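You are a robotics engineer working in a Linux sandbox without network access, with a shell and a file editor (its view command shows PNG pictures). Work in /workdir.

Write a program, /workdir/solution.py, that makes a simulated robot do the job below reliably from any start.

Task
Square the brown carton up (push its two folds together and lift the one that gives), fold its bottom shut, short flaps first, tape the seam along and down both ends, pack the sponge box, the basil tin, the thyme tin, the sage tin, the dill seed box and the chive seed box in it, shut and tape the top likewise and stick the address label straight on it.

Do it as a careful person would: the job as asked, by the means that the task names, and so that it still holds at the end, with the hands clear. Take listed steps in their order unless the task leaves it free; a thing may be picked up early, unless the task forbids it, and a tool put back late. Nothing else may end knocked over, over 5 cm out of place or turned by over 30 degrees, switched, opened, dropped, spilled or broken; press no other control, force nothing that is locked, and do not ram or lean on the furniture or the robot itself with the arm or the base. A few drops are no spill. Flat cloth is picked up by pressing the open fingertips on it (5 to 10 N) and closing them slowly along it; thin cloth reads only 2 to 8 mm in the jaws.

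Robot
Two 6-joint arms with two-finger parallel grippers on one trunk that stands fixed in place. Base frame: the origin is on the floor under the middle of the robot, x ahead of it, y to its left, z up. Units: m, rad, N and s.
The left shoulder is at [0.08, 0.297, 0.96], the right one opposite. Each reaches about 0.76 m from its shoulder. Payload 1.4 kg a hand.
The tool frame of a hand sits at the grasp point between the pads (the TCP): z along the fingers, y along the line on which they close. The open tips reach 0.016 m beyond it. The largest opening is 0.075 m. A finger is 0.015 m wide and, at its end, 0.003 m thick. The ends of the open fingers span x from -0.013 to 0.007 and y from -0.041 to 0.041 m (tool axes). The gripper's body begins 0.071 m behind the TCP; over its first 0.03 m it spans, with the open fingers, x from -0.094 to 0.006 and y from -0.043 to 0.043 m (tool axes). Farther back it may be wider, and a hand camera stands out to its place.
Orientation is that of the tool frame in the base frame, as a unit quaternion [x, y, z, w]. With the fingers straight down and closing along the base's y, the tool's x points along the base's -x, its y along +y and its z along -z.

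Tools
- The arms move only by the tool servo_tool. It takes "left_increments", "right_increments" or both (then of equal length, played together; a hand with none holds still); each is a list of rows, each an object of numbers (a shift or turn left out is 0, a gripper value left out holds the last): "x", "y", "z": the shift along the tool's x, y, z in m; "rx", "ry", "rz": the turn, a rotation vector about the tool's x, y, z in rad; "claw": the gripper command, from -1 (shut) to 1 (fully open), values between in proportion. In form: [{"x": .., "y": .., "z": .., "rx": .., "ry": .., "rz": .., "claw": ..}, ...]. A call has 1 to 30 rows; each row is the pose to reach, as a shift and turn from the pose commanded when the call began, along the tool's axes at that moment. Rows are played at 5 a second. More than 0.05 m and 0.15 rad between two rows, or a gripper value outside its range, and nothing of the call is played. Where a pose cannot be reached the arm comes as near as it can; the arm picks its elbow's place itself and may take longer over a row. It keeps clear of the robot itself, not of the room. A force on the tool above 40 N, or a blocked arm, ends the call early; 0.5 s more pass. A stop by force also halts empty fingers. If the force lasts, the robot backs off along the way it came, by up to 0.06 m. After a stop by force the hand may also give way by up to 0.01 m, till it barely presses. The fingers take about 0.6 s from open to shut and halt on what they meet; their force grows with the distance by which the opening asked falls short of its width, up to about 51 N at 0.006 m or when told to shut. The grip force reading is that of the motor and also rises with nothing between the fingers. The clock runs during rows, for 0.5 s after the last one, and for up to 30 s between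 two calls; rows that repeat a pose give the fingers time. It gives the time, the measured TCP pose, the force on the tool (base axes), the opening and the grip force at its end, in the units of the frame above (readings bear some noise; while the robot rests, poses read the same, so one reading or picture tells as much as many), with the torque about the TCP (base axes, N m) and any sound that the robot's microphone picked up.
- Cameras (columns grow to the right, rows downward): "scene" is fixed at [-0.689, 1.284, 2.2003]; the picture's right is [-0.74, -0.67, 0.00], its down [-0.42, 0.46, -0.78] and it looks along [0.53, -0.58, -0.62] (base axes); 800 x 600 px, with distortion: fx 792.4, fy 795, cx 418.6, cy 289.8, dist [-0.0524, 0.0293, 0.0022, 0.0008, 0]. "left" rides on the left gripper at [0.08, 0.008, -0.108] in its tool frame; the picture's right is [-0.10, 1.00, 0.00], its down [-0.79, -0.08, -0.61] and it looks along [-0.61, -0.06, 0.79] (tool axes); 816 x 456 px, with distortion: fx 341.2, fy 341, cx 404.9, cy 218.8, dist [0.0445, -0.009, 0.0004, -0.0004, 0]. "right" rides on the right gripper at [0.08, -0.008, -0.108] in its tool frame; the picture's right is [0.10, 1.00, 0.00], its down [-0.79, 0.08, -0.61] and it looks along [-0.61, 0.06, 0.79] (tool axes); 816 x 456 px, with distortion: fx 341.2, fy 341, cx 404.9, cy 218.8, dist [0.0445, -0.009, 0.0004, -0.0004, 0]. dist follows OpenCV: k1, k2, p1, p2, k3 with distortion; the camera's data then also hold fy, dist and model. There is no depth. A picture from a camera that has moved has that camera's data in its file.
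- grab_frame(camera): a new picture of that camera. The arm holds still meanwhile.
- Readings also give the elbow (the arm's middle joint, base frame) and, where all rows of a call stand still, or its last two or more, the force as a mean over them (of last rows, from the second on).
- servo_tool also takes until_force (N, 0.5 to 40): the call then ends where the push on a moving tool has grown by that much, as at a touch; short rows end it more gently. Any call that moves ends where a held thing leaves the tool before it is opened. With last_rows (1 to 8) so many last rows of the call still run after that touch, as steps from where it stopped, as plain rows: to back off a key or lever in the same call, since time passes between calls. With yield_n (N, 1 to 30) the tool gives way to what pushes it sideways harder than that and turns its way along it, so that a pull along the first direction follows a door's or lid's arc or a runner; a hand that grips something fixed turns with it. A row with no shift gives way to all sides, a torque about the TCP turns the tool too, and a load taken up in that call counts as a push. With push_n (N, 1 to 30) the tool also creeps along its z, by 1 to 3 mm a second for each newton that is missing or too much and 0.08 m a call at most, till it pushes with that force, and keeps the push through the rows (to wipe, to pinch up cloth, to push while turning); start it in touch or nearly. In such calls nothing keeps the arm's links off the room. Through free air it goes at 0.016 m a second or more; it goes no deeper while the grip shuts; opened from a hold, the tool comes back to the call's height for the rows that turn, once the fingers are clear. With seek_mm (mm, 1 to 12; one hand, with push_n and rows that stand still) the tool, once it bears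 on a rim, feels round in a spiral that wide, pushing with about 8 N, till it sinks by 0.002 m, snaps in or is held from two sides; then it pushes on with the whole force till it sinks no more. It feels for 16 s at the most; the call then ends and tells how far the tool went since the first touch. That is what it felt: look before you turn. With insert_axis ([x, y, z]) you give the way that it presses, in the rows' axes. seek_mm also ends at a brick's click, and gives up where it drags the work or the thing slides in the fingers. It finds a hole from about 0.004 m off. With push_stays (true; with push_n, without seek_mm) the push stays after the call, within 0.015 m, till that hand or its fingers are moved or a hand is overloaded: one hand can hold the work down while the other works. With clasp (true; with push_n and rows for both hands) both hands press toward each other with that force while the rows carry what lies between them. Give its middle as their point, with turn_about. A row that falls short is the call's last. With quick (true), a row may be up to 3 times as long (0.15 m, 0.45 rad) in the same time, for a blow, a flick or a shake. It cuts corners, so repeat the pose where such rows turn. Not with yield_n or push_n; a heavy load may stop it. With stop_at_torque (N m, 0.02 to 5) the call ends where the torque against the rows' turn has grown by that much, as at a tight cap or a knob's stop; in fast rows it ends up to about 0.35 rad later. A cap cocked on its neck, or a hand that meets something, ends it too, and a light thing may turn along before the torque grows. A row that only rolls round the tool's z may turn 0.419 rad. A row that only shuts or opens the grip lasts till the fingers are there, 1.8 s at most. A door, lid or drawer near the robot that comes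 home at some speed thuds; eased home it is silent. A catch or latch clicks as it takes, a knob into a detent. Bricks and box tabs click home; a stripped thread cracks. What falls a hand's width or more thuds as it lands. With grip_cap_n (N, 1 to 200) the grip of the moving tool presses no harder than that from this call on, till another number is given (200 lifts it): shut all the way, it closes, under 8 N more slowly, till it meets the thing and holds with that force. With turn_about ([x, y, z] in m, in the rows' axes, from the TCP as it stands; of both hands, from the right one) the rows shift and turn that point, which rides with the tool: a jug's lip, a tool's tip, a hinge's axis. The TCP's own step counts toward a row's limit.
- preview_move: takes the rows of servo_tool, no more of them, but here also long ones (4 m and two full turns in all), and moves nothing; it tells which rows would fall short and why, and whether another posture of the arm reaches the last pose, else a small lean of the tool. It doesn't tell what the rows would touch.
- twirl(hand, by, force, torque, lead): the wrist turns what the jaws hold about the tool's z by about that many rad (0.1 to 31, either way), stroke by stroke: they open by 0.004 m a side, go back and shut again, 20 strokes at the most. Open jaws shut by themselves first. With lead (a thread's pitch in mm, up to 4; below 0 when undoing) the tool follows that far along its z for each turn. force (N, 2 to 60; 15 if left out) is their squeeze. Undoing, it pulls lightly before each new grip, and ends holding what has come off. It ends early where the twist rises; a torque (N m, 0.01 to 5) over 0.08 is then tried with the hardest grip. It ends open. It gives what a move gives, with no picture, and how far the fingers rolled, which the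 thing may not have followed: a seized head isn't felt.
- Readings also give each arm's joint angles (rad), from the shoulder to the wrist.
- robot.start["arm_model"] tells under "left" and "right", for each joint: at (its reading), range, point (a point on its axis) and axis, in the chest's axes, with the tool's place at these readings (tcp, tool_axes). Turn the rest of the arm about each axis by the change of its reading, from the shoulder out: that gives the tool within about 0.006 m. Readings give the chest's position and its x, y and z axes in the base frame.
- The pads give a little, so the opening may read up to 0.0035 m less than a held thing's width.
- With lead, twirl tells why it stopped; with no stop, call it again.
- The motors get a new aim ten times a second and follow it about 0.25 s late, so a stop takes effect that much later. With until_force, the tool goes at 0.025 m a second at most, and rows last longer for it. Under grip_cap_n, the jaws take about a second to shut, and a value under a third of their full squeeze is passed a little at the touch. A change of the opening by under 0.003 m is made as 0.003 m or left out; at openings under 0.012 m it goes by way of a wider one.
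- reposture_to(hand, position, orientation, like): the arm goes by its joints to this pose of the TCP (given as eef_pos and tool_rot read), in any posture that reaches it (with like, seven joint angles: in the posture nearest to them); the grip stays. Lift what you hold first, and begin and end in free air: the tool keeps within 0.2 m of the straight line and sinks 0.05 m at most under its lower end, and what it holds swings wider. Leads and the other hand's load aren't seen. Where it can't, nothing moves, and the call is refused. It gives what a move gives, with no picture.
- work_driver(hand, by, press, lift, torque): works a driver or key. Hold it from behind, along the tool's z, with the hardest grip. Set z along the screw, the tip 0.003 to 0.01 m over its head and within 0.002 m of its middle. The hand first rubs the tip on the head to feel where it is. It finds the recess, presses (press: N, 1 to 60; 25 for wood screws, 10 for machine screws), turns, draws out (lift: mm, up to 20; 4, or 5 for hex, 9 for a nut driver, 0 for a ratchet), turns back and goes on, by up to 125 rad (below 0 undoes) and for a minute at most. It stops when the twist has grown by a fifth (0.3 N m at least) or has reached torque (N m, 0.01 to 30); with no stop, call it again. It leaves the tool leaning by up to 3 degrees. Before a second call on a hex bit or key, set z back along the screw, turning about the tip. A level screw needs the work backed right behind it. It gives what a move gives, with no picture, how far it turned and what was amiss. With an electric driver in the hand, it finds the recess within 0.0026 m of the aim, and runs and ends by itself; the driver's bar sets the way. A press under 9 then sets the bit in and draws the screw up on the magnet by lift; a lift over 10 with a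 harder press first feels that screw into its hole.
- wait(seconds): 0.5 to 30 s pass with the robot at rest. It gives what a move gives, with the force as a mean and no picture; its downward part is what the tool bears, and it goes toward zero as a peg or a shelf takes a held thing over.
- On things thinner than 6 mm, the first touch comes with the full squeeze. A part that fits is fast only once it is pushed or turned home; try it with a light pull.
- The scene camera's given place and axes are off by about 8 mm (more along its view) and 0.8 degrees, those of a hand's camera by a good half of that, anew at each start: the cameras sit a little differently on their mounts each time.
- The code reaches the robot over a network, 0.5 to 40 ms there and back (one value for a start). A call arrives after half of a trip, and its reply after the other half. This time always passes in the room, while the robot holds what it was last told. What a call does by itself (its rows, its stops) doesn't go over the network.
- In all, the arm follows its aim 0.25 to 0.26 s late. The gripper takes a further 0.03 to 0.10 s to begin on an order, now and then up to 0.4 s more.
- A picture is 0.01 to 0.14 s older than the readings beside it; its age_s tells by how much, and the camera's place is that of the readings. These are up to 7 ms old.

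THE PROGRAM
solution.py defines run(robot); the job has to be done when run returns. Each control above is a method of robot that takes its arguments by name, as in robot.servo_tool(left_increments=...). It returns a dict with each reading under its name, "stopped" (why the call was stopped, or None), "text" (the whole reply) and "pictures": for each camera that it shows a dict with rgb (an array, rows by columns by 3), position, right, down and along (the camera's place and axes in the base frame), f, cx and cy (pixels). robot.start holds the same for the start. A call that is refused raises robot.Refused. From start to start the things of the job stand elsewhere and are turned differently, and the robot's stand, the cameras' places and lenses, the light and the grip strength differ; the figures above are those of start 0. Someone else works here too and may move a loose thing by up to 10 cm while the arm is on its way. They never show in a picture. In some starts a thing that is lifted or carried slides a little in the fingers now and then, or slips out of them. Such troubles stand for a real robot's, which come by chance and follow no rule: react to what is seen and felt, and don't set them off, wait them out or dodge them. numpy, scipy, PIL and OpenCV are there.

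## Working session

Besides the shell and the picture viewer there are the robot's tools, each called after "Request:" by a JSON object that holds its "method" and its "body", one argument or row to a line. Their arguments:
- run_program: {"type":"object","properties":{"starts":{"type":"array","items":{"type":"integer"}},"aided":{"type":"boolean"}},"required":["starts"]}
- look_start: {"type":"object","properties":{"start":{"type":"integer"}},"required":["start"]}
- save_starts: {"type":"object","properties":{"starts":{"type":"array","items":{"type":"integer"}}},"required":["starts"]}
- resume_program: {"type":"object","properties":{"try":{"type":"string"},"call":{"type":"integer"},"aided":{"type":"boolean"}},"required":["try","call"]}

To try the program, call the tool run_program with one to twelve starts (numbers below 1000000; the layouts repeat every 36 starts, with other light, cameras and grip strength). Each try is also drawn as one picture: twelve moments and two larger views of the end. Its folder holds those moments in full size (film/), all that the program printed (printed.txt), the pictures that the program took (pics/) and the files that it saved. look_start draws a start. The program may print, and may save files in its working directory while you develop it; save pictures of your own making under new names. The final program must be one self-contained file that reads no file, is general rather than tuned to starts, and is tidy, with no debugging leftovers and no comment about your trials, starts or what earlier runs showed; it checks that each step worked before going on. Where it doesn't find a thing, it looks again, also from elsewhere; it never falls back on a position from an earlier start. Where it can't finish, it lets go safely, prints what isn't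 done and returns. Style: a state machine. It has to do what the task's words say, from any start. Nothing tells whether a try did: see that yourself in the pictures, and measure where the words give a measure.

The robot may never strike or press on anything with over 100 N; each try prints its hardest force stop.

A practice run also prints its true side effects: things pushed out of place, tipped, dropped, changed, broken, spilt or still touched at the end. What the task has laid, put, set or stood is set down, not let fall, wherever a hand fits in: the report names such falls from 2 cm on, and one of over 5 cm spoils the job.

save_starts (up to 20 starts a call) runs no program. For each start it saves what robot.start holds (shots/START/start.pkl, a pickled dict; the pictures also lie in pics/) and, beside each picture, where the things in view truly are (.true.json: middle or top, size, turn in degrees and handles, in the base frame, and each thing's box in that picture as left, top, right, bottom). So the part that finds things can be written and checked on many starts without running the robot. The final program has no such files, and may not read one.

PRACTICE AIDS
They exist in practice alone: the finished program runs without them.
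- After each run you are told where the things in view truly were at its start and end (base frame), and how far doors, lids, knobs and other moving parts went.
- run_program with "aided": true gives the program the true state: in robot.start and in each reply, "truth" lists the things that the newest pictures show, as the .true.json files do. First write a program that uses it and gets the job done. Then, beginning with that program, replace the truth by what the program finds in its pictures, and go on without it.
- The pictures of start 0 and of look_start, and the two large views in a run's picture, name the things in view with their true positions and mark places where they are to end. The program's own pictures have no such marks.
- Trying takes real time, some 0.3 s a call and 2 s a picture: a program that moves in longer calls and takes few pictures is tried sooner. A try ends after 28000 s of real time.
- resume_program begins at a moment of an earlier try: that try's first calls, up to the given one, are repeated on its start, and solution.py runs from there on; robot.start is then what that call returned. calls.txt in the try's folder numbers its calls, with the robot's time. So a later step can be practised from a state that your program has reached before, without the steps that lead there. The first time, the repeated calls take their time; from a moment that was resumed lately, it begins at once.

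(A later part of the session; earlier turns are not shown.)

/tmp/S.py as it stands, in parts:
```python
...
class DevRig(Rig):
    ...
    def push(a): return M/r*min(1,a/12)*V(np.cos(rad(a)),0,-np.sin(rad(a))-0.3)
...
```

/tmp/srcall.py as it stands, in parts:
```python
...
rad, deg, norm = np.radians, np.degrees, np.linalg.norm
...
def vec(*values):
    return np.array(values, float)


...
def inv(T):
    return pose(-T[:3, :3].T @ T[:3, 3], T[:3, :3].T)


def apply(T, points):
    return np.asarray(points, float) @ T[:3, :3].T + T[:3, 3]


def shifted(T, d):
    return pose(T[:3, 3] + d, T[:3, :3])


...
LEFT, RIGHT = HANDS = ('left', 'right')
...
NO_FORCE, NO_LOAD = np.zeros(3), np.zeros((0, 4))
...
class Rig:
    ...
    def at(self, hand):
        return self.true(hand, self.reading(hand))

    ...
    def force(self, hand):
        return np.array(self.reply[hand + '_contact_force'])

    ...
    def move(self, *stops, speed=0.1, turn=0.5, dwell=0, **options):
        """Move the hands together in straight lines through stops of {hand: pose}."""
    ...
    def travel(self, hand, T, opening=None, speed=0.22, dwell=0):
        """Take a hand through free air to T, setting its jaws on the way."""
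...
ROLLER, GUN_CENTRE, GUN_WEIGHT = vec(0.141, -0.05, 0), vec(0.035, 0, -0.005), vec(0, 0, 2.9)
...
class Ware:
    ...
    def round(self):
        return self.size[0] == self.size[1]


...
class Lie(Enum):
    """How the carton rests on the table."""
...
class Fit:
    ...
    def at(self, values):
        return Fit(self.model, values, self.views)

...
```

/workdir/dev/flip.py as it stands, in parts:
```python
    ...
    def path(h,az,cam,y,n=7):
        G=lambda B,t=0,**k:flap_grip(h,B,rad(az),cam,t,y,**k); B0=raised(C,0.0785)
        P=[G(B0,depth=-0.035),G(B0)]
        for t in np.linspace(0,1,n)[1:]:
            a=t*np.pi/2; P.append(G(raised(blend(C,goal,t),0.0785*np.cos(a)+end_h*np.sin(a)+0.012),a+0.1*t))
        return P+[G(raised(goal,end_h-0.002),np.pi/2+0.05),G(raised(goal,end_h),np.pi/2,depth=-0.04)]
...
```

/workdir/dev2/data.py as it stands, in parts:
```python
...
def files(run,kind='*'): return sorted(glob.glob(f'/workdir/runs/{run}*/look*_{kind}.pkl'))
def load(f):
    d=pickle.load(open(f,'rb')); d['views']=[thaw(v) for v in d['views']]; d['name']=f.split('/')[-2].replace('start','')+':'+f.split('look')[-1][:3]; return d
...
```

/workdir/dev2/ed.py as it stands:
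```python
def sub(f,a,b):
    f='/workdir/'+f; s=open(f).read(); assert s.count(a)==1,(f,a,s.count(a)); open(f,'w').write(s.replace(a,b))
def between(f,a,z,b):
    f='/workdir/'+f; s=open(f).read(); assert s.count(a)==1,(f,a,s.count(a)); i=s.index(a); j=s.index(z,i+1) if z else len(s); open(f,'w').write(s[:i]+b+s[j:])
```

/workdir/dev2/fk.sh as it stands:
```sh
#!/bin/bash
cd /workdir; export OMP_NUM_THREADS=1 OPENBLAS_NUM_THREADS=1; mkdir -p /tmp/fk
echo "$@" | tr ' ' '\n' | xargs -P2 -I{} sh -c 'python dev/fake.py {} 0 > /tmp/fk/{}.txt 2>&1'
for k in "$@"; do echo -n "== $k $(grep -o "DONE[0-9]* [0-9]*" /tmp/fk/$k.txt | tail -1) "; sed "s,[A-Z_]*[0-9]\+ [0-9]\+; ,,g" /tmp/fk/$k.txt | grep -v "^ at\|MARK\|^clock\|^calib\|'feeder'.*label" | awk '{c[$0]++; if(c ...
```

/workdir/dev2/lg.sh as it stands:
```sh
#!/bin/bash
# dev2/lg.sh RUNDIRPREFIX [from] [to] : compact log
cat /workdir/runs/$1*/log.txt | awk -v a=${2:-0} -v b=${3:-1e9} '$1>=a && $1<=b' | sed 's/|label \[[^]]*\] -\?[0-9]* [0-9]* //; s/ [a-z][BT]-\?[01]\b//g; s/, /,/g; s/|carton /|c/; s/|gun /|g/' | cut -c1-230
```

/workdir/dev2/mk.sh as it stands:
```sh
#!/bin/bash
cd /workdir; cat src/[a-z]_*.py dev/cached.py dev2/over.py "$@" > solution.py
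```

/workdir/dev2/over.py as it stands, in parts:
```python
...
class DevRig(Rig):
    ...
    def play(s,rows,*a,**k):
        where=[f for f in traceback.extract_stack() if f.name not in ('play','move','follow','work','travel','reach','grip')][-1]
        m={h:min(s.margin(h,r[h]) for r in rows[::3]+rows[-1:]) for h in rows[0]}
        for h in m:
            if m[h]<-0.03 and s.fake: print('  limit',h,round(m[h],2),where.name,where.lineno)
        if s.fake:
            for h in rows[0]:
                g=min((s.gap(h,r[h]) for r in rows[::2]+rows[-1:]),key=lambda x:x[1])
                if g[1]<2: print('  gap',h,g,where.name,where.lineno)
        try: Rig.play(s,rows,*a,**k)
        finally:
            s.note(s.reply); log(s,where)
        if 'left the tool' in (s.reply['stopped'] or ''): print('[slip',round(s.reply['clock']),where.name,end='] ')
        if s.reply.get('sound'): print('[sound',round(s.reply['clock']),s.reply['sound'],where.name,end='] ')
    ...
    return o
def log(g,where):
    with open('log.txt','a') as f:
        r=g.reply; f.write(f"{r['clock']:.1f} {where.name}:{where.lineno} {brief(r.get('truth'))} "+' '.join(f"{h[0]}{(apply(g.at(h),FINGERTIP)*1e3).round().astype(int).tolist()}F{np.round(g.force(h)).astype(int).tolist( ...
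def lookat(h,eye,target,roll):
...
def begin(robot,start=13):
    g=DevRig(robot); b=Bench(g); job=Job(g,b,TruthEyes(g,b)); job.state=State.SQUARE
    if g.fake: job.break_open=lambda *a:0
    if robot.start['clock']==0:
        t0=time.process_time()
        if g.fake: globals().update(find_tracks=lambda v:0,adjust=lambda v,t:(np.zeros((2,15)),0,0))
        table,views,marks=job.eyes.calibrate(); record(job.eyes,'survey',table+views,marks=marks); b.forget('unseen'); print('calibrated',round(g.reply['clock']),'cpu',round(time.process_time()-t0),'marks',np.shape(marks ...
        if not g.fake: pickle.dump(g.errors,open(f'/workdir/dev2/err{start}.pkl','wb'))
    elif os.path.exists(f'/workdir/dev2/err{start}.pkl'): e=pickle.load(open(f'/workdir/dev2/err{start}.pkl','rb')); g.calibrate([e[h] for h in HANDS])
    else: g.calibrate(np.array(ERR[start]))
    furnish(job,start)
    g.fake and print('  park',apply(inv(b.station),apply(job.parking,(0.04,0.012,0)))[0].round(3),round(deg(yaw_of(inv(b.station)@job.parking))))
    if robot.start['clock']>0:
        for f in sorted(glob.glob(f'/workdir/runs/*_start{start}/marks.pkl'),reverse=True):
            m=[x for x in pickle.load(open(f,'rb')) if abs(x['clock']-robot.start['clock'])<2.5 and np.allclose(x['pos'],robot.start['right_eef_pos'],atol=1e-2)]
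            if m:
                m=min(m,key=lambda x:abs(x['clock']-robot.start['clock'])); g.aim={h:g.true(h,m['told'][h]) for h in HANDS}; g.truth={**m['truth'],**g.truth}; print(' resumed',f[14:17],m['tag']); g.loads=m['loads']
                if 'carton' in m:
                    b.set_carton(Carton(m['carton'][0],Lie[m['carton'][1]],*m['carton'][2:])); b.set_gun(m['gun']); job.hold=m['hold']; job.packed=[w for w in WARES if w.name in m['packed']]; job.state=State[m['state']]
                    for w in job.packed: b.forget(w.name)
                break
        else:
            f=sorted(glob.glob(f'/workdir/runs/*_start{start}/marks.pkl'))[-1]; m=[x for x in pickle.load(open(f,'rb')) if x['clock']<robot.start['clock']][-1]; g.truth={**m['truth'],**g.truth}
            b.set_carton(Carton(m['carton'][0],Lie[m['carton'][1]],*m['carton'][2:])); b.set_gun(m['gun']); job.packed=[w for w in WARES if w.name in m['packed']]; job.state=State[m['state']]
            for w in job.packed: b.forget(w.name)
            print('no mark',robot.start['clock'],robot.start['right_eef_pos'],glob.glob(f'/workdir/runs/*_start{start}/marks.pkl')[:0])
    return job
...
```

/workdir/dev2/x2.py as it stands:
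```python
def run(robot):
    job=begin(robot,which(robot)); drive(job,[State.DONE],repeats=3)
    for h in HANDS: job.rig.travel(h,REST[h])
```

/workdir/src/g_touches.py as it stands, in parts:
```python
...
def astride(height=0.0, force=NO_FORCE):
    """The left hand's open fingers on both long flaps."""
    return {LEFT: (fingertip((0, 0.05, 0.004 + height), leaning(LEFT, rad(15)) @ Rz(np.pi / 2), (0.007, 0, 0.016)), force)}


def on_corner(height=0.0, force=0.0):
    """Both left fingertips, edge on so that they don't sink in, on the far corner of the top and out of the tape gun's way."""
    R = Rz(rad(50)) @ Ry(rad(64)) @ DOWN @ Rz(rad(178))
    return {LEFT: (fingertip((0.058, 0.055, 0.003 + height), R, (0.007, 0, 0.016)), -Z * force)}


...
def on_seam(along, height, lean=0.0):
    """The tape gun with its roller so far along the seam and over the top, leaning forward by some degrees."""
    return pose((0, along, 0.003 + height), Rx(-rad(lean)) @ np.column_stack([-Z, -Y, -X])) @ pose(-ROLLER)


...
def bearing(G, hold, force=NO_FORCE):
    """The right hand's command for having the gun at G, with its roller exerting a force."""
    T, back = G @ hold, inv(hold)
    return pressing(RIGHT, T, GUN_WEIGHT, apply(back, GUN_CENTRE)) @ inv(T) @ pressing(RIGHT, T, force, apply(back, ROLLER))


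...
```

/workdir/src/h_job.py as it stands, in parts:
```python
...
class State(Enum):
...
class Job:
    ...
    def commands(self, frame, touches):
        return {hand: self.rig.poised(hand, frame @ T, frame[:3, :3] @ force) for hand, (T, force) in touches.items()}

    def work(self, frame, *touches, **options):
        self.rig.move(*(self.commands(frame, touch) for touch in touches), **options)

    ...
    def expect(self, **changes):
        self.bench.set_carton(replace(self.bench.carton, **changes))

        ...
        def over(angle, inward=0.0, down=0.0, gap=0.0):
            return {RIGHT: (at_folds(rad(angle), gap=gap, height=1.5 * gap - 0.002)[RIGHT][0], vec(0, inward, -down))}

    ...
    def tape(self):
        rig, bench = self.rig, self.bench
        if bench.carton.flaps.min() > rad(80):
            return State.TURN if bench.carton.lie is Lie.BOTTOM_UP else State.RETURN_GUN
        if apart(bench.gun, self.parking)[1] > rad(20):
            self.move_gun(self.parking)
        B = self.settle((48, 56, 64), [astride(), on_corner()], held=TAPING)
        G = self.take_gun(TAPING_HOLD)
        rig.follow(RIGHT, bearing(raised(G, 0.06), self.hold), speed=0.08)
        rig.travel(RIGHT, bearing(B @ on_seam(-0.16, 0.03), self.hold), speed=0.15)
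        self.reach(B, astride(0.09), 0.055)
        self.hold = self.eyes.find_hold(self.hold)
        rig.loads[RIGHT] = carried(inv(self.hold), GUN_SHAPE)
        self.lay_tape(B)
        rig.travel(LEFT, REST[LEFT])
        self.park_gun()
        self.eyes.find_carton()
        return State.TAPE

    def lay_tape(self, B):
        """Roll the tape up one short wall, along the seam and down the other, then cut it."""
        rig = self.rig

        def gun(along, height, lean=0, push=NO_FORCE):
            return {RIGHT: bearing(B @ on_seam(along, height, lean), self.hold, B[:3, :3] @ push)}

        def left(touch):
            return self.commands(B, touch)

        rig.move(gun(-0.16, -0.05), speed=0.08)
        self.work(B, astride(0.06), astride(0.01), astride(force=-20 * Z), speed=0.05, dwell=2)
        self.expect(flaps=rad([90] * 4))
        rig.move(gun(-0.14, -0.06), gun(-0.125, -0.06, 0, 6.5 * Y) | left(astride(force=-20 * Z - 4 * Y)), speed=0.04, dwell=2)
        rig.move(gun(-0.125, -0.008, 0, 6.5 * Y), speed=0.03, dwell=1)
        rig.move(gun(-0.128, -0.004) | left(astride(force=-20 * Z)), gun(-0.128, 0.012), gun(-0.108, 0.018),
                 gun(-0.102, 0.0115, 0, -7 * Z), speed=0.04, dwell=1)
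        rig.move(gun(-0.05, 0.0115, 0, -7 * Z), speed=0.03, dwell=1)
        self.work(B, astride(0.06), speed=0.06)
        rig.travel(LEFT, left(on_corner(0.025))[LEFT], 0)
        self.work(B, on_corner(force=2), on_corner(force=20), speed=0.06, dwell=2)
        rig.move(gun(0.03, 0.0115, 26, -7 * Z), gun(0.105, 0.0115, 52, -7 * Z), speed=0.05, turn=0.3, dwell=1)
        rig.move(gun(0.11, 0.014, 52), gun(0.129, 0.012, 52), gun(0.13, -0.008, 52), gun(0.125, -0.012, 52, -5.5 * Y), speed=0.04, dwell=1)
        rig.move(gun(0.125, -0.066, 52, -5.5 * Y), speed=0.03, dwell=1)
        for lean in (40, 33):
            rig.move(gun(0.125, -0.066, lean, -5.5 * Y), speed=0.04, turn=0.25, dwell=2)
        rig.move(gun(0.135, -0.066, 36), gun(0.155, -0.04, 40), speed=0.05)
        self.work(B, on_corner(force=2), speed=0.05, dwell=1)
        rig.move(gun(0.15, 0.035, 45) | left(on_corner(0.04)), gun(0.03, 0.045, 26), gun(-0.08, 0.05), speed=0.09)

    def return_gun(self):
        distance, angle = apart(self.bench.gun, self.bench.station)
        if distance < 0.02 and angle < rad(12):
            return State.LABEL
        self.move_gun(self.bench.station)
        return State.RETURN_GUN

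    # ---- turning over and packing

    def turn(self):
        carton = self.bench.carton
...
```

```bash
cd /workdir; dev2/lg.sh 088_start16 526 582 | sed 's/ [a-z]W-\?[0-9]\+//g; s/|g\[[^]]*\] -\?[0-9]* [0-9]* //; s/lay_tape//' | cut -c1-150;  dev2/lg.sh 088_start3 1368 1412 | sed 's/ [a-z][WB]-\?[0-9]\+//g; s/|g\[[^]]*\] -\?[0-9]* [0-9]* //; s/lay_tape//' | cut -c1-150; dev2/lg.sh 086_start2 524 560 | sed 's/ [a-z]W-\?[0-9]\+//g; s/|g\[[^]]*\] -\?[0-9]* [0-9]* //; s/lay_tape//' | cut -c1-150
```

```text
526.0 :1656 bB89 fB90 lB90 rB92 |c[0.357,-0.045,0.866] -43 90 l[379,41,916]F[3,-3,15]w54 r[562,-114,1043]F[0,0,-3]w22
528.8 :1658 bB90 fB90 lB90 rB92 |c[0.356,-0.045,0.866] -43 90 l[378,38,916]F[0,1,15]w54 r[532,-87,1030]F[8,-5,-4]w22
531.3 :1659 bB90 fB90 lB90 rB92 |c[0.356,-0.045,0.866] -43 90 l[378,38,916]F[0,0,15]w54 r[532,-87,1078]F[4,-5,-7]w22
535.2 :1660 bB90 fB90 lB90 rB92 |c[0.356,-0.044,0.867] -43 90 l[376,40,916]F[1,0,11]w55 r[523,-84,1083]F[2,-3,-2]w22
537.8 :1662 bB90 fB90 lB90 rB92 |c[0.348,-0.038,0.872] -43 89 l[368,48,918]F[-1,-1,18]w55 r[498,-62,1081]F[9,-4,-2]w22
539.7 :1663 bB90 fB90 lB90 rB92 |c[0.295,0.01,0.866] -51 90 l[380,38,984]F[-4,4,-3]w55 r[478,-45,1066]F[0,-1,-7]w22
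543.8 :1664 bB90 fB90 lB90 rB92 |c[0.294,0.011,0.866] -51 90 l[411,86,948]F[5,0,0]w0 r[478,-45,1066]F[0,0,-4]w22
546.3 :1665 bB90 fB90 lB90 rB92 |c[0.294,0.011,0.866] -51 90 l[407,92,915]F[-1,-1,19]w0 r[477,-45,1066]F[-1,-1,-6]w22
554.2 :1666 bB90 bT6 fB90 lB90 rB92 |c[0.245,0.113,0.862] -69 89 l[407,92,915]F[0,0,18]w0 r[270,144,1035]F[3,-12,0]w22
557.7 :1667 bB90 bT8 fB90 lB90 rB92 |c[0.247,0.114,0.862] -69 89 l[407,92,915]F[0,-1,19]w0 r[255,169,1044]F[-1,-2,2]w22
560.4 :1668 bB90 bT8 fB90 lB90 rB92 |c[0.247,0.114,0.862] -69 89 l[407,92,915]F[0,0,19]w0 r[258,168,1011]F[-1,2,12]w22
562.4 :1670 bB90 fB90 lB90 rB92 |c[0.255,0.117,0.863] -69 89 l[406,92,914]F[0,-1,18]w0 r[282,147,1042]F[0,2,9]w22
563.9 :1670 bB90 fB90 lB90 rB92 |c[0.259,0.118,0.862] -69 89 l[406,93,913]F[0,0,18]w0 r[306,119,1035]F[2,-3,3]w23
566.2 :1671 bB90 fB90 rB92 rT-3 |c[0.234,0.167,0.861] -77 88 l[407,93,913]F[1,-1,18]w0 r[260,159,1038]F[2,-11,0]w22
568.2 :1672 bB90 fB90 rB92 rT-2 |c[0.202,0.23,0.852] -80 84 l[409,90,918]F[-2,0,0]w0 r[245,179,1037]F[-1,-5,-2]w22
573.8 :1673 bB90 bT4 rB92 |c[0.185,0.231,0.836] -81 75 l[413,87,964]F[0,0,-2]w0 r[502,-59,1144]F[-1,-1,-3]w22
578.2 tape:1640 bB90 fB90 lB90 |c[0.185,0.231,0.835] -82 75 l[291,460,972]F[-4,-2,-3]w0 r[503,-59,1144]F[-1,0,-4]w22
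1369.8 :1659 bT90 fT90 lT93 |c[0.482,0.062,0.792] -42 90 l[396,36,842]F[-5,4,12]w54 r[552,-87,1001]F[5,-4,-8]w22
1373.7 :1660 bT90 fT90 lT93 |c[0.482,0.062,0.792] -42 90 l[394,37,842]F[3,-2,12]w55 r[543,-84,1007]F[2,-2,-2]w22
1376.3 :1662 bT90 fT90 lT93 |c[0.469,0.072,0.792] -43 90 l[382,46,841]F[1,0,15]w55 r[515,-61,1003]F[12,-2,-5]w22
1378.2 :1663 bT90 fT90 lT93 rT90 |c[0.439,0.103,0.792] -48 90 l[395,36,905]F[2,-1,-2]w55 r[498,-46,994]F[3,1,-4]w22
1382.0 :1664 bT90 fT90 lT93 rT90 |c[0.438,0.103,0.792] -48 90 l[425,83,876]F[3,0,0]w0 r[498,-46,993]F[4,1,-4]w22
1384.6 :1665 bT90 fT90 lT93 rT90 |c[0.438,0.103,0.792] -48 90 l[423,90,840]F[-1,-1,19]w0 r[498,-46,993]F[3,1,-4]w22
1392.1 :1666 bT90 fT90 lT93 rT90 |c[0.415,0.155,0.792] -65 90 l[424,90,840]F[0,-1,18]w0 r[289,137,965]F[2,-10,3]w22
1395.6 :1667 bT90 fT90 lT93 rT90 |c[0.415,0.155,0.792] -65 90 l[424,90,840]F[0,0,20]w0 r[273,163,972]F[0,1,2]w22
1398.4 :1668 bT90 fT90 lT93 rT90 |c[0.415,0.155,0.792] -65 90 l[424,90,840]F[0,-1,19]w0 r[276,163,937]F[-1,1,10]w23
1400.3 :1670 bT90 fT90 lT93 rT90 |c[0.415,0.155,0.792] -65 90 l[425,90,840]F[0,-1,19]w0 r[304,136,967]F[0,1,7]w23
1401.9 :1670 bT90 fT90 lT93 rT90 |c[0.415,0.155,0.792] -65 90 l[425,90,840]F[0,-1,18]w0 r[325,112,966]F[1,-2,3]w23
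1404.2 :1671 bT90 fT90 rT90 |c[0.368,0.251,0.792] -80 90 l[409,114,808]F[-1,0,2]w0 r[266,172,962]F[0,-5,-4]w22
1406.2 :1672 bT90 fT90 lT93 rT90 |c[0.367,0.253,0.792] -80 90 l[426,88,843]F[-1,-1,0]w0 r[265,173,962]F[-1,-3,-4]w22
1411.7 :1673 bT90 fT90 lT93 rT90 |c[0.367,0.253,0.792] -80 90 l[429,85,888]F[1,0,-1]w0 r[523,-61,1069]F[-4,-1,-6]w22
528.0 :1394 bB90 fB90 lB91 rB93 |c[0.345,-0.069,0.866] -42 90 l[365,16,915]F[2,-2,16]w54 r[503,-102,1108]F[3,0,4]w22
530.5 :1396 bB90 fB90 lB91 rB93 |c[0.345,-0.069,0.866] -42 90 l[364,16,915]F[1,-2,16]w54 r[467,-66,1109]F[4,-1,4]w22
532.5 :1397 bB90 fB90 lB91 rB93 |c[0.345,-0.069,0.866] -42 90 l[367,15,979]F[3,-3,2]w55 r[467,-66,1109]F[4,0,4]w22
536.1 :1398 bB90 fB90 lB91 rB93 |c[0.345,-0.069,0.866] -42 90 l[397,63,947]F[1,-2,-1]w0 r[466,-66,1109]F[2,0,3]w22
538.6 :1399 bB90 fB90 lB91 rB93 |c[0.345,-0.069,0.866] -42 90 l[391,69,913]F[-1,1,20]w0 r[466,-66,1109]F[3,0,2]w22
546.5 :1400 bB90 fB90 lB91 rB93 |c[0.345,-0.069,0.866] -42 90 l[391,69,913]F[0,0,20]w0 r[237,139,1065]F[1,-4,3]w22
550.1 :1401 bB90 fB90 lB91 rB93 |c[0.346,-0.068,0.866] -42 90 l[391,69,913]F[-2,1,20]w0 r[222,154,1051]F[-6,8,-1]w22
552.9 :1402 bB90 fB90 lB91 rB93 |c[0.367,-0.055,0.864] -41 91 l[390,69,912]F[0,1,19]w0 r[217,163,1031]F[-8,5,12]w22
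554.8 :1404 bB90 fB90 lB91 lT-4 |c[0.372,-0.058,0.865] -41 91 l[390,69,911]F[0,0,19]w0 r[245,137,1060]F[-10,6,11]w22
556.4 :1404 bB90 fB90 lB91 lT-4 |c[0.372,-0.058,0.865] -41 91 l[390,69,911]F[0,1,18]w0 r[264,121,1076]F[-7,3,11]w22
558.7 :1405 bB90 fB90 lB91 rB93 |c[0.369,-0.062,0.866] -41 91 l[390,69,912]F[-1,1,19]w0 r[222,155,1046]F[0,-6,-5]w22
```

```bash
cd /workdir; cat > /tmp/t.py <<'E'
from data import *
for f in files('08[5-8]','hold'):
    d=pickle.load(open(f,'rb')); T=d['at'][RIGHT]; H=d['hold']; t=d['truth']['green tape gun']; G=T@inv(H)
    print(f[14:26],round(d['clock']),'green tape gun' in d['fresh'],'centre',(apply(inv(G),t['centre'])*1e3).round(),'handle',((apply(inv(G),t['handles'][0])-(-0.093,-0.017,0))*1e3).round(),t['tilt'],t['yaw'],round(deg(np.arccos(G[2,2]))))
E
dev2/py /tmp/t.py; dev2/lg.sh 088_start16 496 526 | sed 's/ [a-z][WB]-\?[0-9]\+//g; s/|c\[[^]]*\] -\?[0-9]* [0-9]* //; s/ l\[[^ ]*//' | cut -c1-150;  dev2/lg.sh 086_start2 492 526 | sed 's/ [a-z][WB]-\?[0-9]\+//g; s/|c\[[^]]*\] -\?[0-9]* [0-9]* //; s/ l\[[^ ]*//' | cut -c1-150
```

```text
085_start0/l 1152 True centre [-6. -0. -5.] handle [-6. -1. -3.] 90 123.0 89
086_start2/l 513 True centre [-6. -1. -8.] handle [-6. -2. -6.] 90 122.0 89
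086_start2/l 1248 True centre [ -5.  -1. -10.] handle [-5. -2. -9.] 90 151.0 89
086_start3/l 637 True centre [-19.  -1.  -9.] handle [-19.  -3.  -4.] 95 34.0 92
086_start5/l 552 True centre [-6. -0. -2.] handle [-6. -1. -1.] 91 68.0 90
086_start5/l 1332 True centre [-4. -1. -4.] handle [-4. -1. -3.] 90 153.0 89
086_start7/l 496 True centre [-5.  1. -1.] handle [-5. -1.  1.] 90 134.0 89
086_start7/l 1205 True centre [ 0.  1. -2.] handle [ 1. -0. -1.] 90 85.0 90
088_start16/ 521 True centre [-7.  1. -3.] handle [-8. -1. -1.] 90 74.0 89
088_start16/ 1228 True centre [-6.  1. -3.] handle [-7.  0. -2.] 90 106.0 89
088_start3/l 569 True centre [-10.  -1.  -3.] handle [-10.  -4.   0.] 91 7.0 90
088_start3/l 1359 True centre [-11.   1.  -3.] handle [-11.  -3.  -0.] 91 -5.0 89
498.4 take_gun:1589 |g[0.411,-0.282,0.778] 60 0 r[405,-329,832]F[-5,1,0]w50
500.8 take_gun:1593 |g[0.411,-0.282,0.778] 60 0 r[404,-330,763]F[0,0,1]w50
502.5 take_gun:1594 |g[0.413,-0.283,0.778] 61 0 r[403,-330,762]F[-1,1,1]w22
503.9 tape:1634 |g[0.411,-0.286,0.834] 61 1 r[402,-331,819]F[3,-1,-6]w22
514.8 tape:1635 |g[0.565,-0.136,1.093] 60 91 r[562,-114,1131]F[0,0,-2]w22
521.0 tape:1636 |g[0.565,-0.135,1.092] 74 90 r[562,-113,1130]F[-3,-1,-4]w22
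522.9 lay_tape:1655 |g[0.566,-0.134,1.005] -169 90 r[562,-114,1043]F[0,1,-5]w22
526.0 lay_tape:1656 |g[0.566,-0.134,1.005] -169 90 r[562,-114,1043]F[0,0,-3]w22
492.2 take_gun:1325 |g[0.254,-0.336,0.778] 59 0 r[244,-383,770]F[-2,1,2]w50
494.1 take_gun:1326 |g[0.255,-0.337,0.778] 60 0 r[243,-383,769]F[0,1,0]w22
495.5 tape:1368 |g[0.255,-0.34,0.836] 59 1 r[244,-384,828]F[1,1,-7]w22
505.7 tape:1369 |g[0.558,-0.149,1.098] 121 90 r[553,-133,1137]F[3,-1,-4]w22
513.1 tape:1370 |g[0.558,-0.149,1.098] 122 90 r[553,-133,1137]F[4,1,-5]w22
515.1 lay_tape:1389 |g[0.551,-0.153,1.015] 168 89 r[546,-138,1054]F[0,1,-2]w22
518.2 lay_tape:1390 |g[0.551,-0.153,1.014] 169 89 r[546,-138,1053]F[-3,0,-2]w22
521.2 lay_tape:1392 |g[0.527,-0.136,1.001] -130 89 r[518,-115,1040]F[5,-5,-4]w22
523.8 lay_tape:1393 |g[0.527,-0.136,1.05] -128 89 r[518,-114,1089]F[10,-4,-6]w22
```

```bash
cd /workdir; python - <<'E'
import sys; sys.path.insert(0,'dev2')
from ed import *
between('src/h_job.py','    def lay_tape(self, B):','    def return_gun','''    def lay_tape(self, B):
        """Roll the tape up one short wall, along the seam and down the other, then cut it."""
        rig, lead = self.rig, np.zeros(3)

        def gun(along, height, lean=0, push=NO_FORCE):
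            command = bearing(B @ on_seam(along, height, lean), self.hold, B[:3, :3] @ push)
            return {RIGHT: shifted(command, B[:3, :3] @ (lead * (push == 0)))}

        def roll(along, height, lean=0, push=NO_FORCE, speed=0.04):
            """The tape holds the soft arm back, so the command leads by as much as the roller is seen to lag."""
            for _ in range(4):
                rig.move(gun(along, height, lean, push), speed=speed, turn=0.3, dwell=1)
                miss = vec(0, along, height + 0.003) - apply(inv(B) @ rig.at(RIGHT) @ inv(self.hold), ROLLER)
                if push.any():
                    miss *= (push == 0) * (0, 1, 1)
                if norm(miss) < 0.004:
                    return
                lead[:] = np.clip(lead + 0.8 * miss, -0.025, 0.025)

        def left(touch):
            return self.commands(B, touch)

        roll(-0.16, -0.055, speed=0.08)
        self.work(B, astride(0.06), astride(0.01), astride(force=-20 * Z), speed=0.05, dwell=2)
        self.expect(flaps=rad([90] * 4))
        rig.move(gun(-0.14, -0.06), gun(-0.125, -0.06, 0, 6.5 * Y) | left(astride(force=-20 * Z - 4 * Y)), speed=0.04, dwell=2)
        roll(-0.125, -0.012, 0, 6.5 * Y, speed=0.03)
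        rig.move(gun(-0.128, -0.006) | left(astride(force=-20 * Z)), speed=0.04)
        roll(-0.128, 0.017)
        roll(-0.104, 0.017)
        lead[2] = 0
        rig.move(gun(-0.102, 0.0115, 0, -7 * Z), speed=0.04, dwell=1)
        roll(-0.055, 0.0115, 0, -7 * Z, speed=0.03)
        self.work(B, astride(0.06), speed=0.06)
        rig.travel(LEFT, left(on_corner(0.025))[LEFT], 0)
        self.work(B, on_corner(force=2), on_corner(force=20), speed=0.06, dwell=2)
        rig.move(gun(0.03, 0.0115, 26, -7 * Z), speed=0.05, turn=0.3)
        roll(0.102, 0.0115, 52, -7 * Z, speed=0.05)
        rig.move(gun(0.108, 0.014, 52), speed=0.04)
        roll(0.13, 0.013, 52)
        roll(0.13, -0.008, 52)
        lead[1] = 0
        rig.move(gun(0.125, -0.012, 52, -5.5 * Y), speed=0.04, dwell=1)
        rig.move(gun(0.125, -0.04, 52, -5.5 * Y), speed=0.03, dwell=1)
        rig.move(gun(0.125, -0.06, 52, -5.5 * Y), speed=0.03, dwell=1)
        for lean in (40, 33):
            rig.move(gun(0.125, -0.06, lean, -5.5 * Y), speed=0.04, turn=0.25, dwell=2)
        lead[:] = 0
        rig.move(gun(0.135, -0.06, 36), gun(0.155, -0.04, 40), speed=0.05)
        self.work(B, on_corner(force=2), speed=0.05, dwell=1)
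        rig.move(gun(0.15, 0.035, 45) | left(on_corner(0.04)), gun(0.03, 0.045, 26), gun(-0.08, 0.05), speed=0.09)

''')
sub('dev2/over.py',"""+(' STOP '+r['stopped']""","""+rolling(g)+(' STOP '+r['stopped']""")
sub('dev2/over.py','def log(g,where):','''def rolling(g):
    j=getattr(g,'job',None)
    if not j or j.hold is None or j.bench.carton.lie is Lie.TUBE: return ''
    B=j.bench.carton.crease; G=inv(B)@g.at(RIGHT)@inv(j.hold); p=apply(G,ROLLER)-(0,0,0.003)
    return f" R{(p*1e3).round().astype(int).tolist()}L{deg(np.arctan2(-G[1,0],-G[2,0])):.0f}f{(B[:3,:3].T@g.force(RIGHT)).round().astype(int).tolist()}".replace('F','f') if norm(p)<0.2 else ''
def log(g,where):''')
sub('dev2/over.py','job.state=State.SQUARE\n','job.state=State.SQUARE; g.job=job\n')
sub('dev2/over.py',"'travel','reach','grip')][-1]","'travel','reach','grip','roll')][-1]")
E
sed -i 's/cut -c1-230/cut -c1-300/' dev2/lg.sh; dev2/mk.sh dev2/x2.py; dev2/fk.sh 19 18 3 16
```

```text
== 19 DONE30 1279   park -0.12 60;
== 18 DONE30 1280   park -0.12 50;
== 3 DONE30 1262   park -0.12 50;  limit left -0.07 pick 1779;  gap right ('stand', 1) lay_tape 1701;
== 16 DONE30 1236   park -0.12 70;
```

```bash
cd /workdir; ls; ls src dev2; wc -l src/*.py solution.py; ls runs | tail -12
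```

```text
dev
dev2
old
pics
runs
shots
solution.py
src
start0
dev2:
data.py
ed.py
err0.pkl
err16.pkl
err18.pkl
err19.pkl
err2.pkl
err3.pkl
err5.pkl
err7.pkl
fk.sh
lab.py
last.sh
lg.sh
lk.py
mk.sh
odd.py
over.py
py
start
t1.py
x1.py
x10.py
x2.py
x3.py
x4.py
x5.py
x6.py
x7.py
x8.py
x9.py

src:
a_geometry.py
b_arms.py
c_rig.py
d_sight.py
e_things.py
e_zmodels.py
f_eyes.py
g_touches.py
h_job.py
   137 src/a_geometry.py
   141 src/b_arms.py
   248 src/c_rig.py
   196 src/d_sight.py
   145 src/e_things.py
   182 src/e_zmodels.py
    74 src/f_eyes.py
   184 src/g_touches.py
   539 src/h_job.py
  2028 solution.py
  3874 total
087_start0
088_start16
088_start18
088_start19
088_start3
089_start0
089_start16
089_start18
089_start3
090_start0
090_start18
090_start3
```

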